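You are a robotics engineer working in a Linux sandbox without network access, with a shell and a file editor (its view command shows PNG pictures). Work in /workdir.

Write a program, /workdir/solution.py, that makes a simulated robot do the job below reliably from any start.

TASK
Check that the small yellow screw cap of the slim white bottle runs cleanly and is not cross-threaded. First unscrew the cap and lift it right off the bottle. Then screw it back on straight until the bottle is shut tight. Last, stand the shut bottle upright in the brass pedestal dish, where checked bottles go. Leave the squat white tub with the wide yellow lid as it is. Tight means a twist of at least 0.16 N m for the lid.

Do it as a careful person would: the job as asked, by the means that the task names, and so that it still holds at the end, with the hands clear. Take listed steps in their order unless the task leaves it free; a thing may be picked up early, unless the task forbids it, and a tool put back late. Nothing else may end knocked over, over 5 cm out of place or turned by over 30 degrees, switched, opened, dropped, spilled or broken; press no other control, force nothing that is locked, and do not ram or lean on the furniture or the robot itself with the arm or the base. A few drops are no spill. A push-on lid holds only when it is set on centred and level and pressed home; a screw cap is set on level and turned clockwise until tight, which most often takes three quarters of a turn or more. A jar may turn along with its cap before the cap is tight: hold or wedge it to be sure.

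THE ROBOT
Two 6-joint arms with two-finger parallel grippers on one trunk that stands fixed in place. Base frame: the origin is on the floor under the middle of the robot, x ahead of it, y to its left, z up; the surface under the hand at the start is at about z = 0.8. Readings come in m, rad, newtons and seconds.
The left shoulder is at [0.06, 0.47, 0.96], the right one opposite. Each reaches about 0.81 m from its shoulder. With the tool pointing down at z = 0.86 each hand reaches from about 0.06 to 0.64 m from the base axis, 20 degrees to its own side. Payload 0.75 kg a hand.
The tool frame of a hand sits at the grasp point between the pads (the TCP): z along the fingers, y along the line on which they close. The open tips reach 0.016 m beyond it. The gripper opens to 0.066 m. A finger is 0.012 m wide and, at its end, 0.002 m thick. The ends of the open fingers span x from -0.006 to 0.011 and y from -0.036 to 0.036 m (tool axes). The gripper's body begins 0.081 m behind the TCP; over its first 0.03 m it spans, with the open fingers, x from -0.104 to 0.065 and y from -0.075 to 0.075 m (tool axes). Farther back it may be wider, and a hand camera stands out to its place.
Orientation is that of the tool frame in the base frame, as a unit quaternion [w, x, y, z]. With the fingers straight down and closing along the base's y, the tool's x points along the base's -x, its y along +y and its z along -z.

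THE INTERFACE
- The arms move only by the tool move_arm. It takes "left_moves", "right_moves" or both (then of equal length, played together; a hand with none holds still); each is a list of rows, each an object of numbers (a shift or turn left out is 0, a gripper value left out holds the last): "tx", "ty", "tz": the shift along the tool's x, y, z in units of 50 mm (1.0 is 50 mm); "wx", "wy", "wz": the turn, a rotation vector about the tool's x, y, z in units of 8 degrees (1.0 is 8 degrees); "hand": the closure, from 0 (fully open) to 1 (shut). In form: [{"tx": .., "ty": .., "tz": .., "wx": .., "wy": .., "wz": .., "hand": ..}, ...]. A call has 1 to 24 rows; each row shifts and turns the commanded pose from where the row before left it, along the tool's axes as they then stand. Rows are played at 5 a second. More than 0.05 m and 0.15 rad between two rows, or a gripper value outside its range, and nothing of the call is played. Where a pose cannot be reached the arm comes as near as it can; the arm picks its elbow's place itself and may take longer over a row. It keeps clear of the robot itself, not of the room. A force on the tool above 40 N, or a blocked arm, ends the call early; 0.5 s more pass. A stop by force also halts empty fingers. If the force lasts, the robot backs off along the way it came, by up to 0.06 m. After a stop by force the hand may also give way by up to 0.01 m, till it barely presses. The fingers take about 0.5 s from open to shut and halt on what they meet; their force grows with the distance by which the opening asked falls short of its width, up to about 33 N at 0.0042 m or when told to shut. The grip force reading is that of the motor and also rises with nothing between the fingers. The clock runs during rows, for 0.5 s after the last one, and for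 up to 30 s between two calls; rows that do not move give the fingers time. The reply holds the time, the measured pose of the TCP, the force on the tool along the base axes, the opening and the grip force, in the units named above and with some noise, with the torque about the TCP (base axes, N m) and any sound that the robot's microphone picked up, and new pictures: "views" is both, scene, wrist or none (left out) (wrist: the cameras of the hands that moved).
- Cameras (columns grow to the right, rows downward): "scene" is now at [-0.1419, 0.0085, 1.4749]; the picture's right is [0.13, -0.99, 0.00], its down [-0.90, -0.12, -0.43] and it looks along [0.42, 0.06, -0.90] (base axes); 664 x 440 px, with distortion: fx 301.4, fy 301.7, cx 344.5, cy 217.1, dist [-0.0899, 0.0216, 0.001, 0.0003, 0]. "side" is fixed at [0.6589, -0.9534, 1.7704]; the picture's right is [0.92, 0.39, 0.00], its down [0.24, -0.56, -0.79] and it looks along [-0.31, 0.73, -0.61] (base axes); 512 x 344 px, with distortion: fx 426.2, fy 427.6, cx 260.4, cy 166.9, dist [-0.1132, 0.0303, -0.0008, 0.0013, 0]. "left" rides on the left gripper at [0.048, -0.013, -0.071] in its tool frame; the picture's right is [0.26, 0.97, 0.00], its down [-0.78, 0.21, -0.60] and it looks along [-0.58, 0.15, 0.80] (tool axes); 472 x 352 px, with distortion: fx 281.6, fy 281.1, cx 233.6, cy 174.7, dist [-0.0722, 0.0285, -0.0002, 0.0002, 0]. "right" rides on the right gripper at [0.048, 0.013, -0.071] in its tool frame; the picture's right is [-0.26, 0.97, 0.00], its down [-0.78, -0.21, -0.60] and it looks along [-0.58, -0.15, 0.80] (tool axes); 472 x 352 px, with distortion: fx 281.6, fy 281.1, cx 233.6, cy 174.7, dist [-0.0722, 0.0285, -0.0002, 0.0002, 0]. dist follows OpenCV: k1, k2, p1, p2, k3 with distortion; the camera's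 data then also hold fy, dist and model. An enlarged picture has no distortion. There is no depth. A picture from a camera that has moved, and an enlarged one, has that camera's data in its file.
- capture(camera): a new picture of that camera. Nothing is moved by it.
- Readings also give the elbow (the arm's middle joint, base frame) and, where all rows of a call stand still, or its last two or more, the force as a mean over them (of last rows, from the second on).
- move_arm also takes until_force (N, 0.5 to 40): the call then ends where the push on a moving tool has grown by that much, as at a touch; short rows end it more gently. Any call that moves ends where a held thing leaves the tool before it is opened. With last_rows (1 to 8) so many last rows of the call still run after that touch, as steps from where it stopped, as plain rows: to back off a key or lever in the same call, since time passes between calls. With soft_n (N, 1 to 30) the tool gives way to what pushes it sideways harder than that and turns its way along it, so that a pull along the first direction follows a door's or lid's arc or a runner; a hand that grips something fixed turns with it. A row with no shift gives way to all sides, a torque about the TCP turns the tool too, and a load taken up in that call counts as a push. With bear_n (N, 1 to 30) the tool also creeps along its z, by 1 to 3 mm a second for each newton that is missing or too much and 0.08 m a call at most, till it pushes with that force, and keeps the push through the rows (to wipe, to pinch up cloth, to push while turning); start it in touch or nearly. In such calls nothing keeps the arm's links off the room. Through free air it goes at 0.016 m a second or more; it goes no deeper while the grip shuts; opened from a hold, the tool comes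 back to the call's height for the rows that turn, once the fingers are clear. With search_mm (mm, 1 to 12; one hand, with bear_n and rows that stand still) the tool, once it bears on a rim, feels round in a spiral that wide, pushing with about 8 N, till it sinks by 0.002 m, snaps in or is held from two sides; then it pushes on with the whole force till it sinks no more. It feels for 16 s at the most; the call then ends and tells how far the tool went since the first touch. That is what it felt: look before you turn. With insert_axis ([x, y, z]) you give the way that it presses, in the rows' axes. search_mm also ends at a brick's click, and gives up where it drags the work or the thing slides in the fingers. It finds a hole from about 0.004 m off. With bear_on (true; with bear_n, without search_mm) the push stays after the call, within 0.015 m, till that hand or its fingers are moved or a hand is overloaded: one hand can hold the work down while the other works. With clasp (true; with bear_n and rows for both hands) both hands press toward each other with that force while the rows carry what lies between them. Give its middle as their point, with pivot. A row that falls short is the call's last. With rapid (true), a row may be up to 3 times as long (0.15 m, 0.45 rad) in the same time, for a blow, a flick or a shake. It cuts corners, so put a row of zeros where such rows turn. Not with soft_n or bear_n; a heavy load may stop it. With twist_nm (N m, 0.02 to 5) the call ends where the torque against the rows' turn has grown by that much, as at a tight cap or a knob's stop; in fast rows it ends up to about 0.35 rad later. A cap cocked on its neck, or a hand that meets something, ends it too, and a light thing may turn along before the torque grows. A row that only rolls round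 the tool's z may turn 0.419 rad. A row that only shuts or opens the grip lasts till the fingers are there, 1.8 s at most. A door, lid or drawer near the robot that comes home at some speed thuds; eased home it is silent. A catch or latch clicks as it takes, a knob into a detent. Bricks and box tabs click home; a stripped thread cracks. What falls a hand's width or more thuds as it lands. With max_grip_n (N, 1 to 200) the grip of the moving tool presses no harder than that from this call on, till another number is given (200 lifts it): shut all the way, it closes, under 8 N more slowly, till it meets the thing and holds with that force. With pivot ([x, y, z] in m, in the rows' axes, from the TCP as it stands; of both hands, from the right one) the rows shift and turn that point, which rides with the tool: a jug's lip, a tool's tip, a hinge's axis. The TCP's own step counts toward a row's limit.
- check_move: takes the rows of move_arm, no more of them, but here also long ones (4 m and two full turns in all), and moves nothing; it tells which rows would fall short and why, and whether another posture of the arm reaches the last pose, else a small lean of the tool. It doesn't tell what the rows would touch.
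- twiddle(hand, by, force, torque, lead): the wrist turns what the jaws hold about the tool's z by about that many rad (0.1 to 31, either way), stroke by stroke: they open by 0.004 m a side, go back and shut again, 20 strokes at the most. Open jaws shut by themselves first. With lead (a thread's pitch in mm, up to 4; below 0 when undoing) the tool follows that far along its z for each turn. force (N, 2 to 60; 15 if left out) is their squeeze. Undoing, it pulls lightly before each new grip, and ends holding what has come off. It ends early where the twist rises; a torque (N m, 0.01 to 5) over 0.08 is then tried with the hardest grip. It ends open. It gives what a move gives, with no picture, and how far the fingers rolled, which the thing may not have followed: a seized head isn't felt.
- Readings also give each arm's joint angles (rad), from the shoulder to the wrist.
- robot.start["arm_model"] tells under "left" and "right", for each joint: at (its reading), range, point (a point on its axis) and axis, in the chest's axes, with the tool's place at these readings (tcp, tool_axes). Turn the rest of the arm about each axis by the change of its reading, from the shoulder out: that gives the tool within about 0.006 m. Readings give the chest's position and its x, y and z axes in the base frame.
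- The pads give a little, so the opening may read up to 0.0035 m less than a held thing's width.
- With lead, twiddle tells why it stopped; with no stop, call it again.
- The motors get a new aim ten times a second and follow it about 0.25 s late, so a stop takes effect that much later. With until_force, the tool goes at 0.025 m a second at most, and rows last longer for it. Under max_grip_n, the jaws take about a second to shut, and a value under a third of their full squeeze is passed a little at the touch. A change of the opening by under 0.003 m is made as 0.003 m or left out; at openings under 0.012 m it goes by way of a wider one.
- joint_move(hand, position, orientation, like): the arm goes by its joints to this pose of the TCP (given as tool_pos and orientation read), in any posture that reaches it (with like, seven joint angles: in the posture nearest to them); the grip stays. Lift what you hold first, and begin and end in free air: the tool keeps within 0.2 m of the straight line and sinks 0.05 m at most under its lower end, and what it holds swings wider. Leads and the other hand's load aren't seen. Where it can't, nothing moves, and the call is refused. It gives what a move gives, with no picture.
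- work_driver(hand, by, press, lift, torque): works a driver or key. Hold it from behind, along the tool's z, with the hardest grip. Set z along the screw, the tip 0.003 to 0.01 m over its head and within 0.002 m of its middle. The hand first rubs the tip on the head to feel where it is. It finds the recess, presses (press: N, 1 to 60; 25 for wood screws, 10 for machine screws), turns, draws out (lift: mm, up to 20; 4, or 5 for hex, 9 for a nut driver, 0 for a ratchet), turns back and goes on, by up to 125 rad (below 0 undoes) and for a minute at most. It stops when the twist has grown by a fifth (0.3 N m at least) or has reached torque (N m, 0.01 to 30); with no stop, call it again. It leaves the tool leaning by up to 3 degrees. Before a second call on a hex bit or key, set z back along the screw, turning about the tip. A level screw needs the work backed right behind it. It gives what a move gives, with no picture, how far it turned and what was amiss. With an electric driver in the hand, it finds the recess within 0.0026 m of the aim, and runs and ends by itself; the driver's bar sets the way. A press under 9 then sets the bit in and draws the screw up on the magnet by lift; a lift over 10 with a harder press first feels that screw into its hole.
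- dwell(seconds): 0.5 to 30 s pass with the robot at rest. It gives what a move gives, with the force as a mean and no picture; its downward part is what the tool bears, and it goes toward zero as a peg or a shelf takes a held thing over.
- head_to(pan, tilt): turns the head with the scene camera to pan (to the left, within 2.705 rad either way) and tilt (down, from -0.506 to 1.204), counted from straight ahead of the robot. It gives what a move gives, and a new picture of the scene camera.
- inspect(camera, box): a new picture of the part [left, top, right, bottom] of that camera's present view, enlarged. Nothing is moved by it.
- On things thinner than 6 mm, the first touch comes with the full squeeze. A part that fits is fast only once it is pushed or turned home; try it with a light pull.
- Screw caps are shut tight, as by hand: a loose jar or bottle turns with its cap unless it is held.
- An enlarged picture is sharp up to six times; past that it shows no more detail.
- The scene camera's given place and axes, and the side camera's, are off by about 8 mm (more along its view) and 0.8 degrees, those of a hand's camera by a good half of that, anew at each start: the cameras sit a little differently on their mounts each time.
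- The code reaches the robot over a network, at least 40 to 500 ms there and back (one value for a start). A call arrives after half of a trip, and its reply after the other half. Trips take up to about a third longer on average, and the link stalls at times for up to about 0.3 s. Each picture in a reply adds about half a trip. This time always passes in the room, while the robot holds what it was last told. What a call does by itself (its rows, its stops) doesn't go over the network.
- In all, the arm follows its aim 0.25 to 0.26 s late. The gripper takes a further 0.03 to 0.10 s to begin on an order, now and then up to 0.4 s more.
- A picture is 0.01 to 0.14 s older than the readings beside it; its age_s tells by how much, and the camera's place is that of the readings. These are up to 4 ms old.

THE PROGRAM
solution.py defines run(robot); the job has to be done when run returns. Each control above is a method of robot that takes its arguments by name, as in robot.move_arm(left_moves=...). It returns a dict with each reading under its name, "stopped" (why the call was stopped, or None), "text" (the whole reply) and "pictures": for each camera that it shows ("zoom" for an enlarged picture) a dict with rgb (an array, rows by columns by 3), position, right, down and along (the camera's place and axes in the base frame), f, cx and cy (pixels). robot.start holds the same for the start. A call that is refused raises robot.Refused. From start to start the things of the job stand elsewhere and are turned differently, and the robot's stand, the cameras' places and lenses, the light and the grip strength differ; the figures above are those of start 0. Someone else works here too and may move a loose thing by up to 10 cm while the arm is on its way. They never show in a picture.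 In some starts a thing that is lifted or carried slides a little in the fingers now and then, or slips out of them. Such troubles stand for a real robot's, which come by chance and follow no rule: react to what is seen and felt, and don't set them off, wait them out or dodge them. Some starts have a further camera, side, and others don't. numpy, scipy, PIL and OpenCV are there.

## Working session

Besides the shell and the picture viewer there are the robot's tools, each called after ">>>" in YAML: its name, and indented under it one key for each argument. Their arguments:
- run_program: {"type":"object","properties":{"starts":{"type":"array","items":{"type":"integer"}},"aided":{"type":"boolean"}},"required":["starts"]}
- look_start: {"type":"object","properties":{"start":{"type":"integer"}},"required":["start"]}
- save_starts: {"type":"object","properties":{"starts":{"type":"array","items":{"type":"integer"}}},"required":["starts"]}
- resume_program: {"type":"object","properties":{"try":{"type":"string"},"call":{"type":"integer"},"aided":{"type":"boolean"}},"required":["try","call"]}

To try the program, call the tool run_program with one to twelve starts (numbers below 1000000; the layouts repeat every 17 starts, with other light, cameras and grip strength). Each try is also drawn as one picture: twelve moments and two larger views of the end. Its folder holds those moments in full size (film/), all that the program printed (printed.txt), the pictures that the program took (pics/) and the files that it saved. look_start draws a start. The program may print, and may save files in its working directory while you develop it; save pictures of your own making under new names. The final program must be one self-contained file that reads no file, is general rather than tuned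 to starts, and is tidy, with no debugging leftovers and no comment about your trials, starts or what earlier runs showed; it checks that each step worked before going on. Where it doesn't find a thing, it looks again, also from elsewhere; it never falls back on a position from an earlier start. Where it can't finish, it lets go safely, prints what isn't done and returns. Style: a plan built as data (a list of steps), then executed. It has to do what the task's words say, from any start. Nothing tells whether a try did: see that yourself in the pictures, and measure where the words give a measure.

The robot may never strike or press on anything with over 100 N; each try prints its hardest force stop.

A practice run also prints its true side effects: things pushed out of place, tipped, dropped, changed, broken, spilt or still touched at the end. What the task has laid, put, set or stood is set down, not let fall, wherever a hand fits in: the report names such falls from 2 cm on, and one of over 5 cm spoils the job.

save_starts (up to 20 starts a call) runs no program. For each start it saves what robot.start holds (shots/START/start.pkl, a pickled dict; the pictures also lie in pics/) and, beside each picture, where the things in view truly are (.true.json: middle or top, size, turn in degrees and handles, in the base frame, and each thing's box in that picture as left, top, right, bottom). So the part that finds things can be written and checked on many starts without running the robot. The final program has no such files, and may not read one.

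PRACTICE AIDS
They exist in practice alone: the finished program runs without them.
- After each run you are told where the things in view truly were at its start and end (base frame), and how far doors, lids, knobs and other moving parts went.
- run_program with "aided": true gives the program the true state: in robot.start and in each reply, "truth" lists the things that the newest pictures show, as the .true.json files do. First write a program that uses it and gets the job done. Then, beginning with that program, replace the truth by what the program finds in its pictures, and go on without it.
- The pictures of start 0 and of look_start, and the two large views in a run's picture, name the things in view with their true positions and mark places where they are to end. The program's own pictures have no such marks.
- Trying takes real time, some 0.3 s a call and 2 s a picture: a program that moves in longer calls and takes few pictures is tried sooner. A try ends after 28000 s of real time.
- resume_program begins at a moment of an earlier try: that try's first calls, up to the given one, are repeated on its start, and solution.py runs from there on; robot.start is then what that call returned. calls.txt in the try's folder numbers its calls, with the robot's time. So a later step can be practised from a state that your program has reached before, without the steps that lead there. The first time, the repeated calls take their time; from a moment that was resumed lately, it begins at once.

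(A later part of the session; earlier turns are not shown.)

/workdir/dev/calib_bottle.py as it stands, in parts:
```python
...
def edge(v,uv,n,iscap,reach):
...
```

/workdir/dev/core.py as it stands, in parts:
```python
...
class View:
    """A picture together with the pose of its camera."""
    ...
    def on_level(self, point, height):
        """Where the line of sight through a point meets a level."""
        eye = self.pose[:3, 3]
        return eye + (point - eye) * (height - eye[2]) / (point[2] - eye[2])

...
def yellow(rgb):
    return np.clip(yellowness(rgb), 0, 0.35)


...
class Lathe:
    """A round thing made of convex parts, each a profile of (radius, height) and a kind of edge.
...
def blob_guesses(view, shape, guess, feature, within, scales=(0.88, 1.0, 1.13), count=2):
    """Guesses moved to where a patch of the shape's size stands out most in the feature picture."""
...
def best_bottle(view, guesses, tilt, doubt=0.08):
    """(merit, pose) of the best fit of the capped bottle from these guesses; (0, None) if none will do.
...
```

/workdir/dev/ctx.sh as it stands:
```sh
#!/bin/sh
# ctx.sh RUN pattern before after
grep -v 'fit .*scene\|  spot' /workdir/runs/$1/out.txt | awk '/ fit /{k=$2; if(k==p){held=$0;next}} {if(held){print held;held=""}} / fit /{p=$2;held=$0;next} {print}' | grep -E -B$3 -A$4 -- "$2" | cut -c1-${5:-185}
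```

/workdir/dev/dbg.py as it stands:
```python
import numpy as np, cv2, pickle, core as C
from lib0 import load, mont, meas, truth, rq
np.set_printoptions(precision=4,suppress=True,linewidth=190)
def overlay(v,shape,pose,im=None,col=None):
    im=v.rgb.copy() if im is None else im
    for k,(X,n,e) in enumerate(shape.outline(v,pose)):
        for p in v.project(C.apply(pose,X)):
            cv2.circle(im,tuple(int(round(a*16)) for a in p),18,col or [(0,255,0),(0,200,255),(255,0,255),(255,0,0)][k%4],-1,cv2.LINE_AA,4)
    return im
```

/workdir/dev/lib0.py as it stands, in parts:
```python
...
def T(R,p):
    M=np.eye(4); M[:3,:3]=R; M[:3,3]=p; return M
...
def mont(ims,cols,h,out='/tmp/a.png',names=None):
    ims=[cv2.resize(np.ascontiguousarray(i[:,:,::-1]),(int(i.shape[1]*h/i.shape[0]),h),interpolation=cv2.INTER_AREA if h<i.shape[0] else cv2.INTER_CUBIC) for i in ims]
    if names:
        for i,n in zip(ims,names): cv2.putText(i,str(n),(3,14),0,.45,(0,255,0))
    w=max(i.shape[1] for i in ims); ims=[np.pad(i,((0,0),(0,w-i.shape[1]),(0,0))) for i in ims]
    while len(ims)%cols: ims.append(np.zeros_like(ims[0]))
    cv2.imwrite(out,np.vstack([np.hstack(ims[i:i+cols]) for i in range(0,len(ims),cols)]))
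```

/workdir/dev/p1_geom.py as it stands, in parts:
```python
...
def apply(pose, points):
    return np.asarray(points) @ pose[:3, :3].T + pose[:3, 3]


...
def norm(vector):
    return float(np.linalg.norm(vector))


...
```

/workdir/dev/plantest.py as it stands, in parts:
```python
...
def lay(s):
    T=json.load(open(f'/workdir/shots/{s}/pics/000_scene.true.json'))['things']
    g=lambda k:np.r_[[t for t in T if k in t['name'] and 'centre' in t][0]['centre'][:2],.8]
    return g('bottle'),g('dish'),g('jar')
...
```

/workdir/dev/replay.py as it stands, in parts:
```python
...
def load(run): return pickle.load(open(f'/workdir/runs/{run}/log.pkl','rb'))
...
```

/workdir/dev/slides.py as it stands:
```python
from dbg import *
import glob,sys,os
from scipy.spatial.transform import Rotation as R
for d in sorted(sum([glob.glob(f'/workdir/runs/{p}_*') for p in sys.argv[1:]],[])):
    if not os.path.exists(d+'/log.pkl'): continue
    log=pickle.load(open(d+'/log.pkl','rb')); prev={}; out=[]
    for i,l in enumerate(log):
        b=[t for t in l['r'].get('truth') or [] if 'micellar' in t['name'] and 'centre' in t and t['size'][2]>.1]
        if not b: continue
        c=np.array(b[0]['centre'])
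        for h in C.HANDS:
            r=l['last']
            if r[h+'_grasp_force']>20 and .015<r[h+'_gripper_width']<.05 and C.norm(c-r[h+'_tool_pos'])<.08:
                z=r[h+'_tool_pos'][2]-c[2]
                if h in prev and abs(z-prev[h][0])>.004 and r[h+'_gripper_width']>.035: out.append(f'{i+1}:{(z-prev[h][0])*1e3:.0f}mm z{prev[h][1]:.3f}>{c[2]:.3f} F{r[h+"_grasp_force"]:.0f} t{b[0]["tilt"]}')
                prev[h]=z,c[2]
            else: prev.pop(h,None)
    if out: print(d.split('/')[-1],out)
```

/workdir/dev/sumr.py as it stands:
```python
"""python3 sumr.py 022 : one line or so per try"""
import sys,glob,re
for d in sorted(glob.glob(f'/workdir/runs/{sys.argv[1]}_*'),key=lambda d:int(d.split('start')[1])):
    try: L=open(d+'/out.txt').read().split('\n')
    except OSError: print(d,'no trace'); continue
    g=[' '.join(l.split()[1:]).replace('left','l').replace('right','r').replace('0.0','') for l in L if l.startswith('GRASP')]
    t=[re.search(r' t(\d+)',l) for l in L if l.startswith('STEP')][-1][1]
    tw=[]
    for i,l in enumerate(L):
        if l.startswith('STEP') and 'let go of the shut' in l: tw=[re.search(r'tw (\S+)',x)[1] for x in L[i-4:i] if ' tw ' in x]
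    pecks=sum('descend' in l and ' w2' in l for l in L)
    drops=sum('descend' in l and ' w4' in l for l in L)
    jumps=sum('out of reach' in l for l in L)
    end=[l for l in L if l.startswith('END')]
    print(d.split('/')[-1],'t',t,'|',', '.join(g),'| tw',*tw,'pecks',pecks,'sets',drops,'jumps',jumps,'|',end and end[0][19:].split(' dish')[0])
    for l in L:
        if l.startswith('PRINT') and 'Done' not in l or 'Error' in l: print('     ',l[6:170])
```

>>> run_program:
  starts: [14,8,15,29,30,35,36,37,39,40]
  aided: true

```text
start 14: the program ran to its end; ended at 384 s after 324 calls; force stops 0; side effects: none; picture: runs/027_start14/film.png
truly, at the start (base frame, m): micellar water bottle middle [0.286, -0.307, 0.866], turned -113.0 degrees; pedestal dish top [0.345, 0.128, 0.856], turned -74.0 degrees; lid middle [0.286, -0.307, 0.927], turned -113.0 degrees; lid middle [0.33, -0.409, 0.848], turned -90.0 degrees; body butter jar middle [0.33, -0.409, 0.825], turned -90.0 degrees; right yoke tassel cord middle [0.624, 0.561, 0.805]; pedestal dish middle [0.345, 0.128, 0.838], turned -74.0 degrees; right neck tassel cord middle [0.696, 0.585, 0.805]
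truly, at the end (base frame, m): micellar water bottle middle [0.345, 0.128, 0.927], turned -84.0 degrees; pedestal dish top [0.345, 0.129, 0.856], turned -75.0 degrees; lid middle [0.33, -0.409, 0.848], turned -90.0 degrees; body butter jar middle [0.33, -0.409, 0.825], turned -90.0 degrees; lid middle [0.345, 0.124, 0.988], turned 126.0 degrees; lint roller middle [0.52, -0.73, 0.826], turned -90.0 degrees; right yoke tassel cord middle [0.624, 0.561, 0.805]; pedestal dish middle [0.345, 0.129, 0.838], turned -75.0 degrees
truly, parts that move: fourth bench drawer slides from 0 (shut) to 340 (open) mm: 0 at the start, 0 to 0 on the way, 0 at the end
Done: the cap was off, is back on tight, and the bottle stands in the dish.

start 8: the program ran to its end; ended at 372 s after 266 calls; force stops 0; side effects: none; picture: runs/027_start8/film.png
truly, at the start (base frame, m): micellar water bottle middle [0.429, -0.064, 0.866], turned -8.0 degrees; pedestal dish top [0.349, 0.208, 0.856], turned 51.0 degrees; lid middle [0.429, -0.064, 0.927], turned -8.0 degrees; pedestal dish middle [0.349, 0.208, 0.838], turned 51.0 degrees; lid middle [0.38, -0.208, 0.848], turned -90.0 degrees; body butter jar middle [0.38, -0.208, 0.825], turned -90.0 degrees; polish dauber middle [0.57, -0.18, 0.837], turned -90.0 degrees; polish lid middle [0.58, -0.09, 0.815], turned -90.0 degrees; polish tin middle [0.58, -0.09, 0.808], turned -90.0 degrees; third bench drawer middle [0.458, -0.113, 0.673], slid to -0.0 (shut 0.0, open 0.34)
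truly, at the end (base frame, m): micellar water bottle middle [0.349, 0.209, 0.927], turned 3.0 degrees; pedestal dish top [0.349, 0.208, 0.856], turned 51.0 degrees; lid middle [0.348, 0.211, 0.988], turned -133.0 degrees; pedestal dish middle [0.349, 0.208, 0.838], turned 51.0 degrees; lid middle [0.38, -0.208, 0.848], turned -90.0 degrees; body butter jar middle [0.38, -0.208, 0.825], turned -90.0 degrees
truly, parts that move: third bench drawer slides from 0 (shut) to 340 (open) mm: -0 at the start, -0 to -0 on the way, -0 at the end; second bench drawer slides from 0 (shut) to 340 (open) mm: 0 at the start, 0 to 0 on the way, 0 at the end
Done: the cap was off, is back on tight, and the bottle stands in the dish.

start 15: the program ran to its end; ended at 248 s after 219 calls; force stops 0; side effects: none; picture: runs/027_start15/film.png
truly, at the start (base frame, m): micellar water bottle middle [0.393, -0.182, 0.866], turned 129.0 degrees; pedestal dish top [0.404, 0.118, 0.856], turned 155.0 degrees; lid middle [0.393, -0.182, 0.927], turned 129.0 degrees; pedestal dish middle [0.404, 0.118, 0.838], turned 155.0 degrees; lid middle [0.415, -0.36, 0.848], turned -90.0 degrees; body butter jar middle [0.415, -0.36, 0.825], turned -90.0 degrees; polish dauber middle [0.57, -0.18, 0.837], turned -90.0 degrees; polish lid middle [0.58, -0.09, 0.815], turned -90.0 degrees; polish tin middle [0.58, -0.09, 0.808], turned -90.0 degrees
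truly, at the end (base frame, m): micellar water bottle middle [0.404, 0.118, 0.927], turned 150.0 degrees; pedestal dish top [0.404, 0.118, 0.856], turned 155.0 degrees; lid middle [0.415, -0.36, 0.848], turned -90.0 degrees; body butter jar middle [0.415, -0.36, 0.825], turned -90.0 degrees; lid middle [0.403, 0.119, 0.988], turned 16.0 degrees
truly, parts that move: third bench drawer slides from 0 (shut) to 340 (open) mm: -0 at the start, -0 to -0 on the way, -0 at the end; second bench drawer slides from 0 (shut) to 340 (open) mm: 0 at the start, 0 to 0 on the way, 0 at the end
Done: the cap was off, is back on tight, and the bottle stands in the dish.

start 29: the program ran to its end; ended at 270 s after 232 calls; force stops 0; side effects: none; picture: runs/027_start29/film.png
truly, at the start (base frame, m): micellar water bottle middle [0.342, -0.202, 0.866], turned -42.0 degrees; pedestal dish top [0.431, 0.033, 0.856], turned 46.0 degrees; pedestal dish middle [0.431, 0.033, 0.838], turned 46.0 degrees; lid middle [0.342, -0.202, 0.927], turned -42.0 degrees; lid middle [0.43, -0.399, 0.848], turned -90.0 degrees; body butter jar middle [0.43, -0.399, 0.825], turned -90.0 degrees; polish dauber middle [0.62, -0.08, 0.837], turned -90.0 degrees; polish lid middle [0.63, 0.01, 0.815], turned -90.0 degrees; polish tin middle [0.63, 0.01, 0.808], turned -90.0 degrees; third bench drawer middle [0.508, -0.013, 0.673], slid to -0.0 (shut 0.0, open 0.34)
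truly, at the end (base frame, m): micellar water bottle middle [0.431, 0.033, 0.927], turned -24.0 degrees; pedestal dish top [0.431, 0.033, 0.856], turned 46.0 degrees; lid middle [0.43, -0.399, 0.848], turned -90.0 degrees; body butter jar middle [0.43, -0.399, 0.825], turned -90.0 degrees
truly, parts that move: third bench drawer slides from 0 (shut) to 340 (open) mm: -0 at the start, -0 to -0 on the way, -0 at the end; fourth bench drawer slides from 0 (shut) to 340 (open) mm: 0 at the start, 0 to 0 on the way, 0 at the end
Done: the cap was off, is back on tight, and the bottle stands in the dish.

start 30: the program ran to its end; ended at 299 s after 216 calls; force stops 0; side effects: none; picture: runs/027_start30/film.png
truly, at the start (base frame, m): micellar water bottle middle [0.334, -0.055, 0.866], turned -104.0 degrees; pedestal dish top [0.381, 0.334, 0.856], turned 13.0 degrees; lid middle [0.334, -0.055, 0.927], turned -104.0 degrees; pedestal dish middle [0.381, 0.334, 0.838], turned 13.0 degrees; lid middle [0.38, -0.137, 0.848], turned -90.0 degrees; body butter jar middle [0.38, -0.137, 0.825], turned -90.0 degrees; polish dauber middle [0.57, -0.13, 0.837], turned -90.0 degrees; polish lid middle [0.58, -0.04, 0.815], turned -90.0 degrees; polish tin middle [0.58, -0.04, 0.808], turned -90.0 degrees; second bench drawer middle [0.458, 0.442, 0.673], slid to 0.0 (shut 0.0, open 0.34); third bench drawer middle [0.458, -0.063, 0.673], slid to -0.0 (shut 0.0, open 0.34); right yoke tassel cord middle [0.674, 0.511, 0.805]
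truly, at the end (base frame, m): micellar water bottle middle [0.38, 0.334, 0.927], turned -68.0 degrees; pedestal dish top [0.382, 0.334, 0.856], turned 13.0 degrees; lid middle [0.375, 0.334, 0.988], turned 165.0 degrees; pedestal dish middle [0.382, 0.334, 0.838], turned 13.0 degrees; lid middle [0.38, -0.137, 0.848], turned -90.0 degrees
truly, parts that move: second bench drawer slides from 0 (shut) to 340 (open) mm: 0 at the start, 0 to 0 on the way, 0 at the end; third bench drawer slides from 0 (shut) to 340 (open) mm: -0 at the start, -0 to -0 on the way, -0 at the end
Done: the cap was off, is back on tight, and the bottle stands in the dish.

start 35: the program ran to its end; ended at 371 s after 292 calls; force stops 0; side effects: none; picture: runs/027_start35/film.png
truly, at the start (base frame, m): micellar water bottle middle [0.438, 0.106, 0.866], turned -63.0 degrees; pedestal dish top [0.397, 0.279, 0.856], turned -94.0 degrees; pedestal dish middle [0.397, 0.279, 0.838], turned -94.0 degrees; lid middle [0.438, 0.106, 0.927], turned -63.0 degrees; lid middle [0.43, -0.193, 0.848], turned -90.0 degrees; body butter jar middle [0.43, -0.193, 0.825], turned -90.0 degrees; fourth bench drawer middle [0.508, -0.618, 0.673], slid to 0.0 (shut 0.0, open 0.34); polish dauber middle [0.62, -0.18, 0.837], turned -90.0 degrees; neck scarf middle [0.761, -0.501, 0.805], its own corners [[0.582, -0.312, 0.809], [0.578, -0.659, 0.805], [0.92, -0.675, 0.812], [0.925, -0.329, 0.805]], 100% lying open
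truly, at the end (base frame, m): micellar water bottle middle [0.398, 0.279, 0.927], turned -57.0 degrees; pedestal dish top [0.398, 0.279, 0.856], turned -93.0 degrees; lid middle [0.397, 0.279, 0.988], turned 170.0 degrees; pedestal dish middle [0.398, 0.279, 0.838], turned -93.0 degrees; lid middle [0.43, -0.193, 0.848], turned -90.0 degrees; body butter jar middle [0.43, -0.193, 0.825], turned -90.0 degrees
truly, parts that move: fourth bench drawer slides from 0 (shut) to 340 (open) mm: 0 at the start, 0 to 0 on the way, 0 at the end; second bench drawer slides from 0 (shut) to 340 (open) mm: 0 at the start, 0 to 0 on the way, 0 at the end; third bench drawer slides from 0 (shut) to 340 (open) mm: -0 at the start, -0 to -0 on the way, -0 at the end
Done: the cap was off, is back on tight, and the bottle stands in the dish.

start 36: the program ran to its end; ended at 378 s after 307 calls; force stops 0; side effects: none; picture: runs/027_start36/film.png
truly, at the start (base frame, m): micellar water bottle middle [0.506, -0.161, 0.866], turned -18.0 degrees; pedestal dish top [0.439, -0.01, 0.856], turned 145.0 degrees; lid middle [0.415, -0.31, 0.848], turned -90.0 degrees; lid middle [0.506, -0.161, 0.927], turned -18.0 degrees; body butter jar middle [0.415, -0.31, 0.825], turned -90.0 degrees; pedestal dish middle [0.439, -0.01, 0.838], turned 145.0 degrees; polish dauber middle [0.57, -0.13, 0.837], turned -90.0 degrees; polish lid middle [0.58, -0.04, 0.815], turned -90.0 degrees; polish tin middle [0.58, -0.04, 0.808], turned -90.0 degrees; shoe brush middle [0.675, -0.1, 0.82], turned -85.0 degrees; neck scarf middle [0.71, -0.451, 0.805], its own corners [[0.532, -0.262, 0.809], [0.527, -0.609, 0.805], [0.87, -0.625, 0.812], [0.875, -0.279,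 0.805]], 100% lying open; third bench drawer middle [0.458, -0.063, 0.673], slid to -0.0 (shut 0.0, open 0.34)
truly, at the end (base frame, m): micellar water bottle middle [0.441, -0.011, 0.927], turned -5.0 degrees; pedestal dish top [0.439, -0.01, 0.856], turned 145.0 degrees; lid middle [0.415, -0.31, 0.848], turned -90.0 degrees; body butter jar middle [0.415, -0.31, 0.825], turned -90.0 degrees
truly, parts that move: third bench drawer slides from 0 (shut) to 340 (open) mm: -0 at the start, -0 to -0 on the way, -0 at the end; fourth bench drawer slides from 0 (shut) to 340 (open) mm: 0 at the start, 0 to 0 on the way, 0 at the end
Done: the cap was off, is back on tight, and the bottle stands in the dish.

start 37: the program ran to its end; ended at 394 s after 314 calls; force stops 3, the hardest at 42 N; side effects: nail remover tipped; nail remover/cap is still touched; picture: runs/027_start37/film.png
truly, at the start (base frame, m): micellar water bottle middle [0.443, -0.145, 0.866], turned -134.0 degrees; pedestal dish top [0.357, 0.209, 0.856], turned 89.0 degrees; lid middle [0.443, -0.145, 0.927], turned -134.0 degrees; lid middle [0.38, -0.262, 0.848], turned -90.0 degrees; pedestal dish middle [0.357, 0.209, 0.838], turned 89.0 degrees; body butter jar middle [0.38, -0.262, 0.825], turned -90.0 degrees; polish dauber middle [0.57, -0.18, 0.837], turned -90.0 degrees; polish lid middle [0.58, -0.09, 0.815], turned -90.0 degrees; polish tin middle [0.58, -0.09, 0.808], turned -90.0 degrees
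truly, at the end (base frame, m): micellar water bottle middle [0.288, 0.068, 0.84], turned -146.0 degrees; pedestal dish top [0.357, 0.209, 0.856], turned 89.0 degrees; lid middle [0.318, 0.017, 0.856], turned 45.0 degrees; pedestal dish middle [0.357, 0.209, 0.838], turned 89.0 degrees; third bench drawer middle [0.458, -0.113, 0.673], slid to -0.0 (shut 0.0, open 0.34); lid middle [0.38, -0.262, 0.848], turned -90.0 degrees; polish lid middle [0.58, -0.09, 0.815], turned -90.0 degrees; body butter jar middle [0.38, -0.262, 0.825], turned -90.0 degrees; polish tin middle [0.58, -0.09, 0.808], turned -90.0 degrees; polish dauber middle [0.57, -0.18, 0.837], turned -90.0 degrees; shoe brush middle [0.675, -0.15, 0.82], turned -85.0 degrees; second bench drawer middle [0.458, 0.392, 0.673], slid to 0.0 (shut 0.0, open 0.34)
truly, parts that move: third bench drawer slides from 0 (shut) to 340 (open) mm: -0 at the start, -0 to -0 on the way, -0 at the end; second bench drawer slides from 0 (shut) to 340 (open) mm: 0 at the start, 0 to 0 on the way, 0 at the end
Could not pick the bottle up: the left arm was stopped in row 11 (left hand): the held thing left the tool. Tr
Stopped: the left arm was stopped in row 2 (left hand): the force on the tool passed its limit at 40 N (the re
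The hands are not clear: nothing bears the bottle where it should stand.

start 39: the program ran to its end; ended at 321 s after 269 calls; force stops 0; side effects: none; picture: runs/027_start39/film.png
truly, at the start (base frame, m): micellar water bottle middle [0.339, -0.235, 0.866], turned -47.0 degrees; pedestal dish top [0.428, -0.074, 0.856], turned 100.0 degrees; lid middle [0.38, -0.427, 0.848], turned -90.0 degrees; body butter jar middle [0.38, -0.427, 0.825], turned -90.0 degrees; lid middle [0.339, -0.235, 0.927], turned -47.0 degrees; right yoke tassel cord middle [0.674, 0.511, 0.805]; second bench drawer middle [0.458, 0.442, 0.673], slid to 0.0 (shut 0.0, open 0.34); fourth bench drawer middle [0.458, -0.568, 0.673], slid to 0.0 (shut 0.0, open 0.34)
truly, at the end (base frame, m): micellar water bottle middle [0.429, -0.074, 0.927], turned -34.0 degrees; pedestal dish top [0.428, -0.074, 0.856], turned 100.0 degrees; lid middle [0.38, -0.427, 0.848], turned -90.0 degrees; body butter jar middle [0.38, -0.427, 0.825], turned -90.0 degrees
truly, parts that move: second bench drawer slides from 0 (shut) to 340 (open) mm: 0 at the start, 0 to 0 on the way, 0 at the end; fourth bench drawer slides from 0 (shut) to 340 (open) mm: 0 at the start, 0 to 0 on the way, 0 at the end; third bench drawer slides from 0 (shut) to 340 (open) mm: -0 at the start, -0 to -0 on the way, -0 at the end
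Done: the cap was off, is back on tight, and the bottle stands in the dish.

start 40: the program ran to its end; ended at 245 s after 199 calls; force stops 0; side effects: none; picture: runs/027_start40/film.png
truly, at the start (base frame, m): micellar water bottle middle [0.396, -0.119, 0.866], turned -30.0 degrees; pedestal dish top [0.273, -0.099, 0.856], turned -3.0 degrees; lid middle [0.396, -0.119, 0.927], turned -30.0 degrees; pedestal dish middle [0.273, -0.099, 0.838], turned -3.0 degrees; lid middle [0.33, -0.366, 0.848], turned -90.0 degrees; body butter jar middle [0.33, -0.366, 0.825], turned -90.0 degrees; polish dauber middle [0.52, -0.13, 0.837], turned -90.0 degrees; polish lid middle [0.53, -0.04, 0.815], turned -90.0 degrees; polish tin middle [0.53, -0.04, 0.808], turned -90.0 degrees; shoe brush middle [0.625, -0.1, 0.82], turned -85.0 degrees
truly, at the end (base frame, m): micellar water bottle middle [0.273, -0.099, 0.927], turned -13.0 degrees; pedestal dish top [0.273, -0.099, 0.856], turned -3.0 degrees; lid middle [0.33, -0.366, 0.848], turned -90.0 degrees; body butter jar middle [0.33, -0.366, 0.825], turned -90.0 degrees; lid middle [0.273, -0.1, 0.988], turned -158.0 degrees; right yoke tassel cord middle [0.624, 0.511, 0.805]; fourth bench drawer middle [0.408, -0.568, 0.673], slid to 0.0 (shut 0.0, open 0.34)
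truly, parts that move: fourth bench drawer slides from 0 (shut) to 340 (open) mm: 0 at the start, 0 to 0 on the way, 0 at the end
Done: the cap was off, is back on tight, and the bottle stands in the dish.
```

```bash
cd /workdir/dev; python3 sumr.py 027; python3 slides.py 027
```

```text
027_start8 t 370 | l 45 0 64, l 7 0 74, l 60 0 64 | tw 0.25 0.29 0.36 0.36 pecks 1 sets 2 jumps 1 | [1.1 -1.2 0.5] tilt 2
027_start14 t 383 | r 60 -40 64, l 7 0 74, r 30 40 64 | tw 0.30 0.31 0.45 0.41 pecks 4 sets 3 jumps 0 | [0. 3.4 0.6] tilt 4
027_start15 t 247 | l 7 0 74, r 30 -40 64 | tw 0.32 0.29 0.35 0.33 pecks 1 sets 1 jumps 0 | [1.1 -1.1 0.5] tilt 1
027_start29 t 268 | l 7 0 74, r 60 0 64 | tw 0.26 0.24 0.34 0.35 pecks 1 sets 2 jumps 0 | [2.2 0. 0.5] tilt 1
027_start30 t 297 | l 7 0 74, l 60 0 64 | tw 0.20 0.27 0.34 0.32 pecks 1 sets 2 jumps 0 | [3.4 0. 0.7] tilt 4
027_start35 t 369 | l 60 0 64, r 7 0 74, l 60 0 64 | tw 0.22 0.27 0.37 0.35 pecks 1 sets 4 jumps 0 | [1.1 0. 0.5] tilt 1
027_start36 t 376 | r 60 0 64, l 7 0 74, r 60 0 64 | tw 0.35 0.31 0.42 0.34 pecks 5 sets 2 jumps 0 | [-1.3 1.2 0.6] tilt 4
027_start37 t 202 | l 7 0 74, l 30 0 64 | tw 0.31 0.33 0.36 0.49 pecks 4 sets 0 jumps 4 | [-101.5 -85.7 -37.4] tilt 75
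      Could not pick the bottle up: the left arm was stopped in row 11 (left hand): the held thing left the tool. Trying again.
      Stopped: the left arm was stopped in row 2 (left hand): the force on the tool passed its limit at 40 N (the readings are from after the stop). Not done: look at the
      The hands are not clear: nothing bears the bottle where it should stand.
027_start39 t 320 | r 60 0 64, r 7 0 74, r 60 0 64 | tw 0.33 0.29 0.34 0.39 pecks 1 sets 2 jumps 0 | [-0.1 0.  0.5] tilt 2
027_start40 t 244 | l 7 -42 74, r 60 0 0.129 | tw 0.29 0.33 0.42 0.35 pecks 2 sets 0 jumps 0 | [0. 1.1 0.5] tilt 0
027_start14 ['254:-5mm z0.866>0.984 F31 t1']
```

```bash
cd /workdir/dev; sh ctx.sh 027_start37 'held thing left' 1 60 190 | grep -v 'spot' | head -44
```

```text
 held True w46 [442.7 -144.2 798. ] tilt [-0.1 0.5] grip at -67.6 true foot-seat [ 87. -354.  -59.5] tilt 0 dish [357. 209. 838.]
   >> 175 move_arm ['stopped in row 11 (left hand): the held thing left the tool; the commanded pose is now the measured one']
PRINT Could not pick the bottle up: the left arm was stopped in row 11 (left hand): the held thing left the tool. Trying again.
177  reach [-0.5 -0.6 11.3] l t236 p (441.4 -139.7 993.9) dp (0.9 0.7 8.5) q6 -0.03 tw -0.04 w26.3 B (443 -143 917) y-133 t2 C (442 -140 977) y77 t2
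   fit 178 left BOTTLE d [-3.6 -11.8  0.2] at [436.4 -157.6 890.7] tilt [2.1 3.2] [0.43 0.33 0.21]
 held False w26 [442.8 -142.6 926.4] tilt [-0.5 1. ] grip at -67.6 true foot-seat [ 87.1 -355.3 -10.4] tilt 2 dish [357. 209. 838.]
 place [0.3174 0.   0.8  ]
182  reach [-0.3 0.2 8.5] l t242 p (316.4 1.9 991.1) dp (-1.1 -0.6 7.7) q6 0.05 tw 0.05 w26.3 B (318 -1 913) y-136 t2 C (317 1 974) y74 t2
   fit 183 left BOTTLE d [1.8 -8. -6.3] at [324.1 -6.7 881.4] tilt [-3.9 -1.3] [0.38 0.53 0.25]
 held False w26 [318.  -0.7 923.6] tilt [-0.7 0.8] grip at -67.6 true foot-seat [-37.9 -212.2 -13.5] tilt 2 dish [357. 209. 838.]
185  reach [4.2 -7.6 46.2] l t247 p (320.9 -5.9 943.8) dp (9.3 -14.6 55.2) q6 -0.02 tw -0.04 w26.3 B (321 -6 867) y-137 t1 C (322 -7 928) y74 t1
   fit 186 left BOTTLE d [0.8 -3.9 5.5] at [334.6 -20.3 847.1] tilt [-8.5 4.7] [0.27 0.71 0.2 ]
 held False w26 [325.7 -13.7 876.8] tilt [-3.5 5.2] grip at -67.6 true foot-seat [-37.1 -213.9 -59.5] tilt 1 dish [357. 209. 838.]
   >> 188 move_arm ['stops so far: 1, the hardest at 40 N', 'stopped in row 3 (left hand): the force on the tool passed its limit at 40 N (the readings are from after the stop); the commande
   >> 189 move_arm ['stops so far: 1, the hardest at 40 N']
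   >> 190 move_arm ['stops so far: 1, the hardest at 40 N']
190  reach [-0.3 0.7 4.5] l t253 p (323.8 -11.3 987.1) dp (1 1.1 3.4) q6 -0.03 tw -0.06 w26.3 B (320 -5 910) y-136 t7 C (324 -11 971) y74 t7
   fit 191 left BOTTLE d [ 2.  -6.9 -11.9] at [329.3 -16.7 871.7] tilt [-2.4 -2.8] [0.37 0.5 0.33]
 held False w26 [324.3 -13.2 919.5] tilt [0.2 0.2] grip at -67.6 true foot-seat [-41.3 -207.5 -16. ] tilt 7 dish [357. 209. 838.]
 place [0.3174 0.   0.8  ]
   >> 199 move_arm ['stops so far: 1, the hardest at 40 N']
   >> 200 move_arm ['stops so far: 1, the hardest at 40 N']
200  reach [-0.4 0.6 5.2] l t258 p (316.3 2.3 987.8) dp (1.2 1.6 3.7) q6 -0.10 tw 0.05 w26.3 B (313 8 911) y-136 t6 C (317 2 971) y74 t6
   fit 201 left BOTTLE d [5.9 -2.2 1.5] at [335.8  0. 886.9] tilt [-10.6 -1.6] [0.32 1.  0.33]
 held False w26 [317.5 -0. 920.2] tilt [-0.5 0.5] grip at -67.6 true foot-seat [-48.3 -194.5 -16. ] tilt 6 dish [357. 209. 838.]
   >> 202 move_arm ['stops so far: 1, the hardest at 40 N']
   >> 203 move_arm ['stops so far: 1, the hardest at 40 N']
203  reach [5.2 -9.2 46.5] l t263 p (321.9 -7.5 944.1) dp (9.3 -18 57.2) q6 -0.00 tw -0.14 w26.3 B (317 1 868) y-136 t10 C (322 -8 928) y74 t10
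   fit 204 left BOTTLE d [-4.5 -0.  2.1] at [325.1 -15.4 843.2] tilt [-4.4 2.4] [0.32 0.5 0.24]
 held False w26 [325.9 -15.6 877.1] tilt [-2.8 5.4] grip at -67.6 true foot-seat [-45.5 -198.2 -57.5] tilt 10 dish [357. 209. 838.]
   >> 205 move_arm ['stops so far: 2, the hardest at 42 N', 'stopped in row 2 (left hand): the force on the tool passed its limit at 42 N (the readings are from after the stop); the commande
   >> 206 move_arm ['stops so far: 2, the hardest at 42 N']
   >> 207 move_arm ['stops so far: 2, the hardest at 42 N']
207  reach [0.4 0.1 6.8] l t268 p (324.5 -12.7 989.4) dp (-2.2 2.6 -0.6) q6 -0.00 tw 0.02 w26.3 B (316 2 915) y-136 t15 C (324 -12 974) y74 t15
   fit 208 left BOTTLE d [0.2 -2.7 2. ] at [328.4 -14.2 888. ] tilt [-2.4 -2.9] [0.44 1.  0.22]
 held False w26 [325.5 -15.2 921.8] tilt [-0.2 0.7] grip at -67.6 true foot-seat [-49.7 -191.8  -9.1] tilt 15 dish [357. 209. 838.]
 place [0.3174 0.   0.8  ]
   >> 216 move_arm ['stops so far: 2, the hardest at 42 N']
   >> 217 move_arm ['stops so far: 2, the hardest at 42 N']
217  reach [0.5 0.9 3.7] l t274 p (317.2 2.6 986.3) dp (-1.3 -0.5 2.9) q6 0.13 tw -0.01 w26.3 B (309 17 911) y-136 t15 C (317 4 970) y74 t15
   fit 218 left BOTTLE d [8.5 -5.7 1.4] at [340.2 -4.1 885.5] tilt [-11.6 -0.8] [0.5 1.  0.33]
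 held False w26 [318.2  0.5 918.7] tilt [-0.2 0.4] grip at -67.6 true foot-seat [-56.7 -177.8 -13.4] tilt 15 dish [357. 209. 838.]
   >> 219 move_arm ['stops so far: 2, the hardest at 42 N']
   >> 220 move_arm ['stops so far: 2, the hardest at 42 N']
```

```bash
cd /workdir/dev; for s in 30 35 36; do echo == $s; sed -n '/STEP.*stand it upright/,$p' ../runs/027_start$s/out.txt | grep -E 'held|descend|parked|fit.*scene BOTTLE' | sed 's/ dish.*//; s/ l t[0-9]* p.* w/ w/; s/ r t[0-9]* p.* w/ w/' | cut -c1-130; done
```

```text
== 30
 held True w46 [366.8 330. 889.3] tilt [0. 0.1] grip at -65.9 true foot-seat [-9.9 -3. 31.5] tilt 1
182  descend True [2.7 -1.2 1.1] w46.3 B (374 331 930) y-67 t1 C (374 330 991) y166 t1
 held True w66 [370.4 329. 859.4] tilt [10.4 4.6] grip at -66.2 true foot-seat [-5.9 -4.5 0.7] tilt 11
 held True w47 [371.6 331.5 860. ] tilt [10.2 2. ] grip at -66.3 true foot-seat [-4.9 -2.3 1.3] tilt 9
 held True w46 [378.7 336.7 887.8] tilt [-1.4 -3.7] grip at -67.2 true foot-seat [3.3 4.3 27.7] tilt 4
204  descend True [1.9 -0.8 0.5] w46.0 B (382 334 927) y-68 t2 C (380 334 988) y165 t2
 held True w66 [379.8 332.9 860.2] tilt [-2.2 -0.8] grip at -67.9 true foot-seat [3.4 0. 0.7] tilt 4
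213  parked w66.0 B (380 334 927) y-68 t4 C (375 334 988) y165 t4
   fit 216 scene BOTTLE d [3.2 -0.7 3. ] at [375.1 331.9 860. ] tilt [-4.8 -0.7] [0.86 0.  0.89]
   fit 216 scene BOTTLE d [2.6 -3.1 -2.5] at [361.5 322.4 847. ] tilt [-1.8 0.8] [0.52 0.  0.19]
   fit 216 scene BOTTLE d [-0.7 0.1 -0.4] at [375.2 332. 859.9] tilt [-4.8 -0.7] [0.84 0.  0.92]
== 35
 held True w46 [387.8 276.5 887.1] tilt [0.6 -0.1] grip at -62.5 true foot-seat [-6.9 -3. 27.5] tilt 1
236  descend True [2.1 -0.5 1.6] w46.4 B (391 276 929) y-50 t2 C (390 277 990) y177 t2
 held True w66 [392.4 276.9 859.4] tilt [6.5 5.1] grip at -63.6 true foot-seat [-3.5 -3.5 0.1] tilt 8
 held True w48 [392.6 278.6 859.4] tilt [7.1 3.5] grip at -64.6 true foot-seat [-2.6 -3.5 0.1] tilt 7
 held True w48 [395.9 282. 886.5] tilt [0.7 -0.6] grip at -64.6 true foot-seat [-1.  1. 27.5] tilt 1
257  descend True [2.1 -2.  0.2] w47.5 B (400 277 928) y-58 t1 C (398 278 989) y169 t1
 held True w66 [399.6 279. 859.2] tilt [-3.9 3.2] grip at -65.3 true foot-seat [4.6 -2.4 1. ] tilt 6
 held True w47 [401.6 278.6 859.5] tilt [-4.1 3.4] grip at -65.0 true foot-seat [4.4 -2.3 0.9] tilt 6
 held True w47 [393.2 282.7 886.8] tilt [1. -0.4] grip at -65.1 true foot-seat [-3.  2. 28.5] tilt 0
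280  descend True [0.7 -1.1 -1.4] w47.2 B (398 279 927) y-57 t1 C (398 279 988) y169 t1
 held True w66 [398. 280.5 859. ] tilt [0.1 -0.5] grip at -64.5 true foot-seat [1.1 0. 0.5] tilt 1
289  parked w65.9 B (398 279 927) y-57 t1 C (397 279 988) y170 t1
   fit 292 scene BOTTLE d [-4.5 -2.8 7. ] at [389.3 275.6 867. ] tilt [-1.8 -0.4] [0.89 0.  0.99]
   fit 292 scene BOTTLE d [-6.2 -4.5 21.8] at [384.2 272.8 875.2] tilt [-6.5 -3. ] [0.86 0.  0.32]
   fit 292 scene BOTTLE d [-4.4 -2.4 6.8] at [389.4 275.7 866.8] tilt [-1.7 -0.4] [0.91 0.  0.99]
== 36
 held True w47 [439.1 -16.3 887.4] tilt [0.3 0.3] grip at -66.3 true foot-seat [-4.1 1.1 29.5] tilt 1
295  descend True [1.7 2.5 -0.4] w47.1 B (438 -7 928) y-4 t1 C (439 -7 989) y-139 t1
 held True w66 [440.1 -14.4 858.9] tilt [2.4 -1.3] grip at -67.0 true foot-seat [-1.3 1.2 0.6] tilt 4
304  parked w66.0 B (441 -11 927) y-5 t4 C (444 -13 988) y-140 t4
   fit 307 scene BOTTLE d [-0.8 2.8 -1.7] at [439.1 -14.6 861.6] tilt [2.3 -2.3] [1. 0. 1.]
   fit 307 scene BOTTLE d [7.7 1.8 5.1] at [439.1 -14.6 861.6] tilt [2.3 -2.3] [1. 0. 1.]
   fit 307 scene BOTTLE d [3.2 -2.2 1.5] at [439.1 -14.6 861.6] tilt [2.3 -2.3] [1. 0. 1.]
```

```bash
cd /workdir/dev; cat > seat.py <<'E'
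import sys,glob,re,numpy as np
num=lambda s:np.array([float(x) for x in s.split()])
for d in sorted(sum([glob.glob(f'/workdir/runs/{p}_*') for p in sys.argv[1:]],[])):
    L=open(d+'/out.txt').read().split('\n')
    try: k=[i for i,l in enumerate(L) if l.startswith('STEP') and 'stand it upright' in l][0]
    except IndexError: continue
    m=re.search(r'foot-seat \[(.*?)\] true foot-seat \[(.*?)\]',L[k-1])
    j=k-2; fits=[]
    while 'held' not in L[j]:
        f=re.search(r'scene (\w+) d \[(.*?)\].*\] \[(.*?)\]$',L[j])
        if f: fits.append((f[1],num(f[3])))
        j-=1
    b=max([f[1] for f in fits if f[0]=='BOTTLE'],key=sum); ds=[f[1] for f in fits if f[0]=='DISH']
    g=[l for l in L[:k] if l.startswith('GRASP')][-1]
    first=[l for l in L[k:] if 'held' in l and 'w66' in l][0]
    print(d[14:],g[6:],'err',np.round(num(m[1])-num(m[2])),'bottle',b,'dish',ds[0],len(ds),'first',first[first.rfind('tilt'):][:7])
E
python3 seat.py 022 027
```

```text
022_start1 left 60 0 0.064 err [ 0. -2. -2.] bottle [0.62 0.   0.54] dish [1.   0.73] 1 first tilt 2 
022_start15 right 30 -40 0.064 err [ 2.  3. -3.] bottle [0.46 0.   0.41] dish [0.79 0.11] 5 first tilt 3 
022_start16 right 30 0 0.064 err [ 6.  2. -5.] bottle [0.67 0.   0.99] dish [1.   0.64] 1 first tilt 7 
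022_start17 left 60 0 0.064 err [3. 1. 0.] bottle [0.7  0.   0.78] dish [1.   0.66] 1 first tilt 2 
022_start19 right 60 0 0.064 err [ 9.  1. -2.] bottle [0.69 0.   0.47] dish [1.   0.56] 1 first tilt 9 
022_start21 right 60 0 0.064 err [ 2.  6. -0.] bottle [0.6  0.   0.41] dish [1.   0.65] 1 first tilt 3 
022_start23 right 60 0 0.129 err [ 7.  1. -1.] bottle [0.93 0.   0.38] dish [1.   0.64] 1 first tilt 6 
022_start27 right 60 0 0.064 err [-8.  8. -1.] bottle [0.67 0.   0.6 ] dish [1.   0.72] 1 first tilt 9 
022_start28 left 60 40 0.064 err [-3. -5. -2.] bottle [0.48 0.   0.36] dish [1.   0.72] 1 first tilt 10
022_start3 left 30 0 0.064 err [ 4.  0. -0.] bottle [0.74 0.   1.  ] dish [1.   0.54] 1 first tilt 3 
022_start8 left 60 0 0.064 err [0. 0. 1.] bottle [0.69 0.   0.63] dish [1.   0.74] 1 first tilt 1 
027_start14 right 30 40 0.064 err [10.  3. -8.] bottle [0.87 0.   0.99] dish [1.   0.66] 1 first tilt 9 
027_start15 right 30 -40 0.064 err [ 1.  1. -3.] bottle [0.36 0.   0.28] dish [0.76 0.38] 5 first tilt 1 
027_start29 right 60 0 0.064 err [ 2. -1. -2.] bottle [0.7  0.   0.34] dish [1.   0.76] 1 first tilt 5 
027_start30 left 60 0 0.064 err [ 9.  2. -2.] bottle [0.76 0.   0.57] dish [1.   0.71] 1 first tilt 11
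027_start35 left 60 0 0.064 err [ 6.  3. -1.] bottle [0.73 0.   0.56] dish [1.   0.82] 1 first tilt 8 
027_start36 right 60 0 0.064 err [ 3. -0.  1.] bottle [0.72 0.   0.52] dish [1.   0.76] 1 first tilt 4 
027_start39 right 60 0 0.064 err [ 3.  1. -1.] bottle [0.66 0.   0.54] dish [1.   0.65] 1 first tilt 2 
027_start40 right 60 0 0.129 err [ 2.  4. -1.] bottle [0.91 0.   0.34] dish [1.   0.66] 1 first tilt 0 
027_start8 left 60 0 0.064 err [2. 2. 1.] bottle [0.7  0.   0.89] dish [1.   0.73] 1 first tilt 2 
```

```bash
cd /workdir/dev; cat > t4.py <<'E'
from dbg import *
import glob,re
cases=[]
for d in sorted(glob.glob('/workdir/runs/02[27]_*')):
    L=open(d+'/out.txt').read().split('\n')
    ks=[int(l.split()[1]) for l in L if l.startswith('STEP') and 'stand it upright' in l]
    if not ks: continue
    log=pickle.load(open(d+'/log.pkl','rb')); k=ks[0]-1
    lb=log[k]; assert lb['fits'][0][0]=='BOTTLE'
    j=k-1
    while not(log[j].get('fits') and log[j]['fits'][0][0]=='DISH' and log[j]['fits'][0][4]@[.3,.7]>.55): j-=1
    ld=log[j]; T=lb['T']
    vb=C.View(lb['r']['pictures']['zoom'],lb['fits'][0][1]); guess=lb['fits'][-1][2]
    _,pd,gd,sd,_=ld['fits'][0]; vd=C.View(ld['r']['pictures']['zoom'],pd)
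    face=C.apply(sd,.07*C.UP); dish=sd[:3,3]+vd.on_level(face,face[2]+.8-sd[2,3])-face+(lb['fits'][0][1]-pd)[:3,3]
    ax=np.array(T['lid']['centre'])-T['bottle']['centre']; ax/=C.norm(ax); tf=np.array(T['bottle']['centre'])-.0665*ax
    cases.append((d[14:],vb,guess,dish,tf,np.array(T['dish']['centre'])))
pickle.dump(cases,open('/tmp/cases.pkl','wb'))
def ev(tilt,doubt,face,truez=False):
    E=[]
    for n,vb,guess,dish,tf,td in cases:
        m,s=C.best_bottle(vb,C.blob_guesses(vb,C.CAP,guess,C.yellow(vb.smooth),.03)+[guess],tilt,doubt)
        if s is None: E.append([np.nan]*2); continue
        f=C.apply(s,face*C.UP); z=tf[2] if truez else guess[2,3]
        est=vb.on_level(f,z+face)
        E.append(((est-dish)-(tf-td))[:2]*1e3)
    E=np.array(E); print(tilt,doubt,face,truez,'n',(~np.isnan(E[:,0])).sum(),'mean',np.nanmean(E,0).round(1),'sd',np.nanstd(E,0).round(1),'max',np.nanmax(np.hypot(*E.T)).round(1),np.hypot(*E.T).round())
ev(.06,.08,.05); ev(.06,.08,.05,True); ev(.015,.02,.05); ev(.015,.02,.05,True); ev(.015,.02,0,True);ev(.004,.02,0.05,True)
E
python3 t4.py
```

```text
0.06 0.08 0.05 False n 9 mean [3.8 1.2] sd [3.2 1.3] max 9.9 [nan nan  9.  2. nan nan nan nan nan  5.  1. 10. nan nan nan  3.  2.  4. nan  3.]
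0.06 0.08 0.05 True n 9 mean [2.5 1. ] sd [1.2 1.1] max 4.5 [nan nan  4.  2. nan nan nan nan nan  4.  1.  3. nan nan nan  2.  3.  4. nan  3.]
0.015 0.02 0.05 False n 11 mean [5.2 1.3] sd [4.5 1.4] max 14.8 [nan nan 15.  2. nan nan 11. nan nan  5.  1. 10. nan nan  7.  3.  2.  4. nan  3.]
0.015 0.02 0.05 True n 11 mean [3.9 1. ] sd [3.1 1.3] max 10.3 [nan nan 10.  2. nan nan 10. nan nan  4.  1.  3. nan nan  6.  2.  3.  3. nan  3.]
0.015 0.02 0 True n 11 mean [4.7 1.1] sd [3.8 1.1] max 12.4 [nan nan 11.  3. nan nan 12. nan nan  4.  0.  3. nan nan  9.  3.  3.  2. nan  3.]
0.004 0.02 0.05 True n 10 mean [3.5 1.1] sd [2.9 1.5] max 9.3 [nan nan  9.  2. nan nan nan nan nan  5.  1.  3. nan nan nan  2.  3.  4.  9.  3.]
```

```bash
cd /workdir/dev; cat > t5.py <<'E'
from dbg import *
ims=[];names=[]
for run in ('027_start30','022_start27','022_start28','027_start14'):
    L=open(f'/workdir/runs/{run}/out.txt').read().split('\n')
    k=[int(l.split()[1]) for l in L if l.startswith('STEP') and 'stand it upright' in l][0]-1
    log=load(run)
    ims.append(log[k]['r']['pictures']['zoom']['rgb']); names.append(run)
    j=k
    while log[j]['kw'].get('camera') not in C.HANDS: j-=1
    ims.append(log[j]['r']['pictures']['zoom']['rgb']); names.append(str(j+1))
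mont(ims,4,270,names=names)
E
python3 t5.py
```

```text
(no output)
```

View /tmp/a.png

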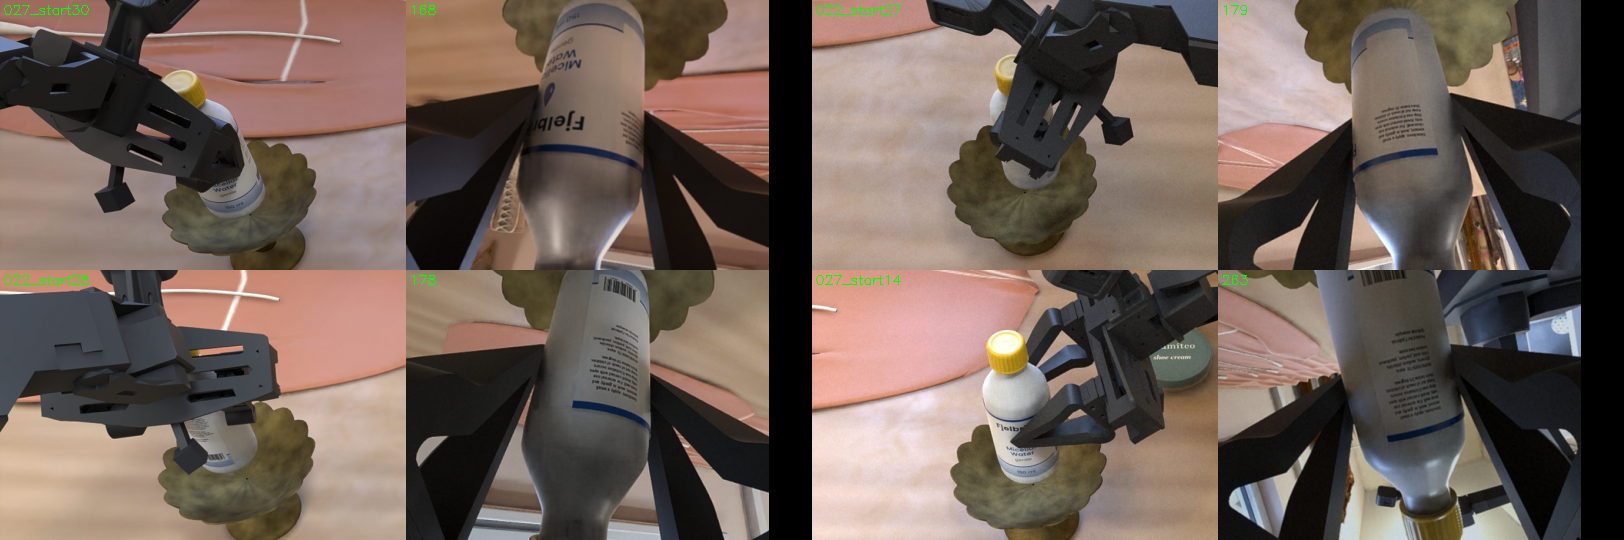

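```bash
cd /workdir/dev; cat > t6.py <<'E'
from dbg import *
cases=pickle.load(open('/tmp/cases.pkl','rb'))
def pale_edge(inner,outer): return (np.log(inner[...,2]+20)-np.log(outer[...,2]+20))/.3
def ev(edge,top,tilt,truez,show=False,reaches=(30,8)):
    F=C.Lathe(([(0.0218,0),(.0241,.0035),(.0241,top+.002)],edge,(-1,top)))
    E=[];S=[];ims=[]
    for n,vb,guess,dish,tf,td in cases:
        s,(sh,)=C.fit(vb,F,guess,guess[:3,3],.008,tilt,reaches)
        est=vb.on_level(s[:3,3],tf[2] if truez else guess[2,3])
        E.append(((est-dish)-(tf-td))[:2]*1e3); S.append(sh); ims.append(overlay(vb,F,s)[90:330,110:360])
    E=np.array(E); print(edge.__name__,top,tilt,truez,'mean',np.nanmean(E,0).round(1),'sd',np.nanstd(E,0).round(1),np.hypot(*E.T).round(),np.round(S,1))
    if show: mont(ims,7,190,names=[c[0] for c in cases])
ev(C.any_edge,.03,.01,True); ev(pale_edge,.03,.01,True,True); ev(pale_edge,.03,.01,False); ev(pale_edge,.05,.01,True)
print('fallback',np.array([np.hypot(*((g[:3,3]-d)-(tf-td))[:2])*1e3 for n,v,g,d,tf,td in cases]).round())
print('zerr',np.array([(g[2,3]-tf[2])*1e3 for n,v,g,d,tf,td in cases]).round())
E
python3 t6.py
```

```text
any_edge 0.03 0.01 True mean [1.8 1.4] sd [5.5 3.3] [ 1. 15.  2.  2.  3.  3.  3.  4.  2. 10.  0.  3. 20.  3.  9.  3.  3.  3.  3.  3.] [0.8 0.5 0.7 0.8 1.  0.9 1.  0.8 0.9 0.8 1.  0.9 0.4 1.  0.7 0.9 1.  0.9 1.  0.9]
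pale_edge 0.03 0.01 True mean [1.4 0.5] sd [4.9 1.3] [ 2.  2.  4.  2.  3.  4.  3.  4.  2.  4.  0.  3. 20.  3.  2.  3.  3.  3.  3.  3.] [0.5 0.3 0.3 0.7 0.8 0.7 1.  0.8 0.7 0.9 1.  0.7 0.3 1.  0.9 0.9 1.  0.7 1.  0.9]
pale_edge 0.03 0.01 False mean [2.7 0.8] sd [4.9 1.3] [ 4.  2.  8.  2.  5.  4.  4.  5.  4.  4.  0.  9. 17.  5.  4.  4.  2.  3.  4.  2.] [0.5 0.3 0.3 0.7 0.8 0.7 1.  0.8 0.7 0.9 1.  0.7 0.3 1.  0.9 0.9 1.  0.7 1.  0.9]
pale_edge 0.05 0.01 True mean [1.5 0.3] sd [4.9 1.4] [ 3.  1.  4.  2.  3.  4.  3.  4.  2.  4.  0.  3. 20.  3.  2.  3.  3.  3.  3.  3.] [0.5 0.2 0.3 0.7 0.8 0.7 0.9 0.7 0.6 0.7 0.9 0.7 0.3 0.9 0.8 0.8 1.  0.7 1.  0.8]
fallback [ 2.  3.  6.  4.  9.  6.  8. 11.  6.  5.  1. 10.  2.  2.  9.  6.  3.  6.  5.  1.]
zerr [-2. -3. -5.  0. -2. -0. -1. -1. -2. -0.  1. -8. -3. -2. -2. -1.  1. -1. -1.  1.]
```

```bash
cd /workdir/dev; cat > t7.py <<'E'
from plantest import *
import glob,re
E=[]
for d in sorted(glob.glob('/workdir/runs/02[2467]_*')):
    L=open(d+'/out.txt').read(); s=int(d.split('start')[1]); b,di,t=lay(s%17)
    g=lambda n:np.array([float(x) for x in re.search(r'spot %s True \[(.*?)\]'%n,L)[1].split()])
    e=((g('dish')-di)-(g('bottle')-b))[:2]*1e3
    if s%17 in (15,14,10,6,2,5,16,4,12,11,1): E.append(e)
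E=np.array(E); print(len(E),E.mean(0),np.median(E,0),E.std(0))
E
python3 t7.py
```

```text
23 [-3.1174 -0.0087] [-2.2  0.5] [3.6606 2.118 ]
```

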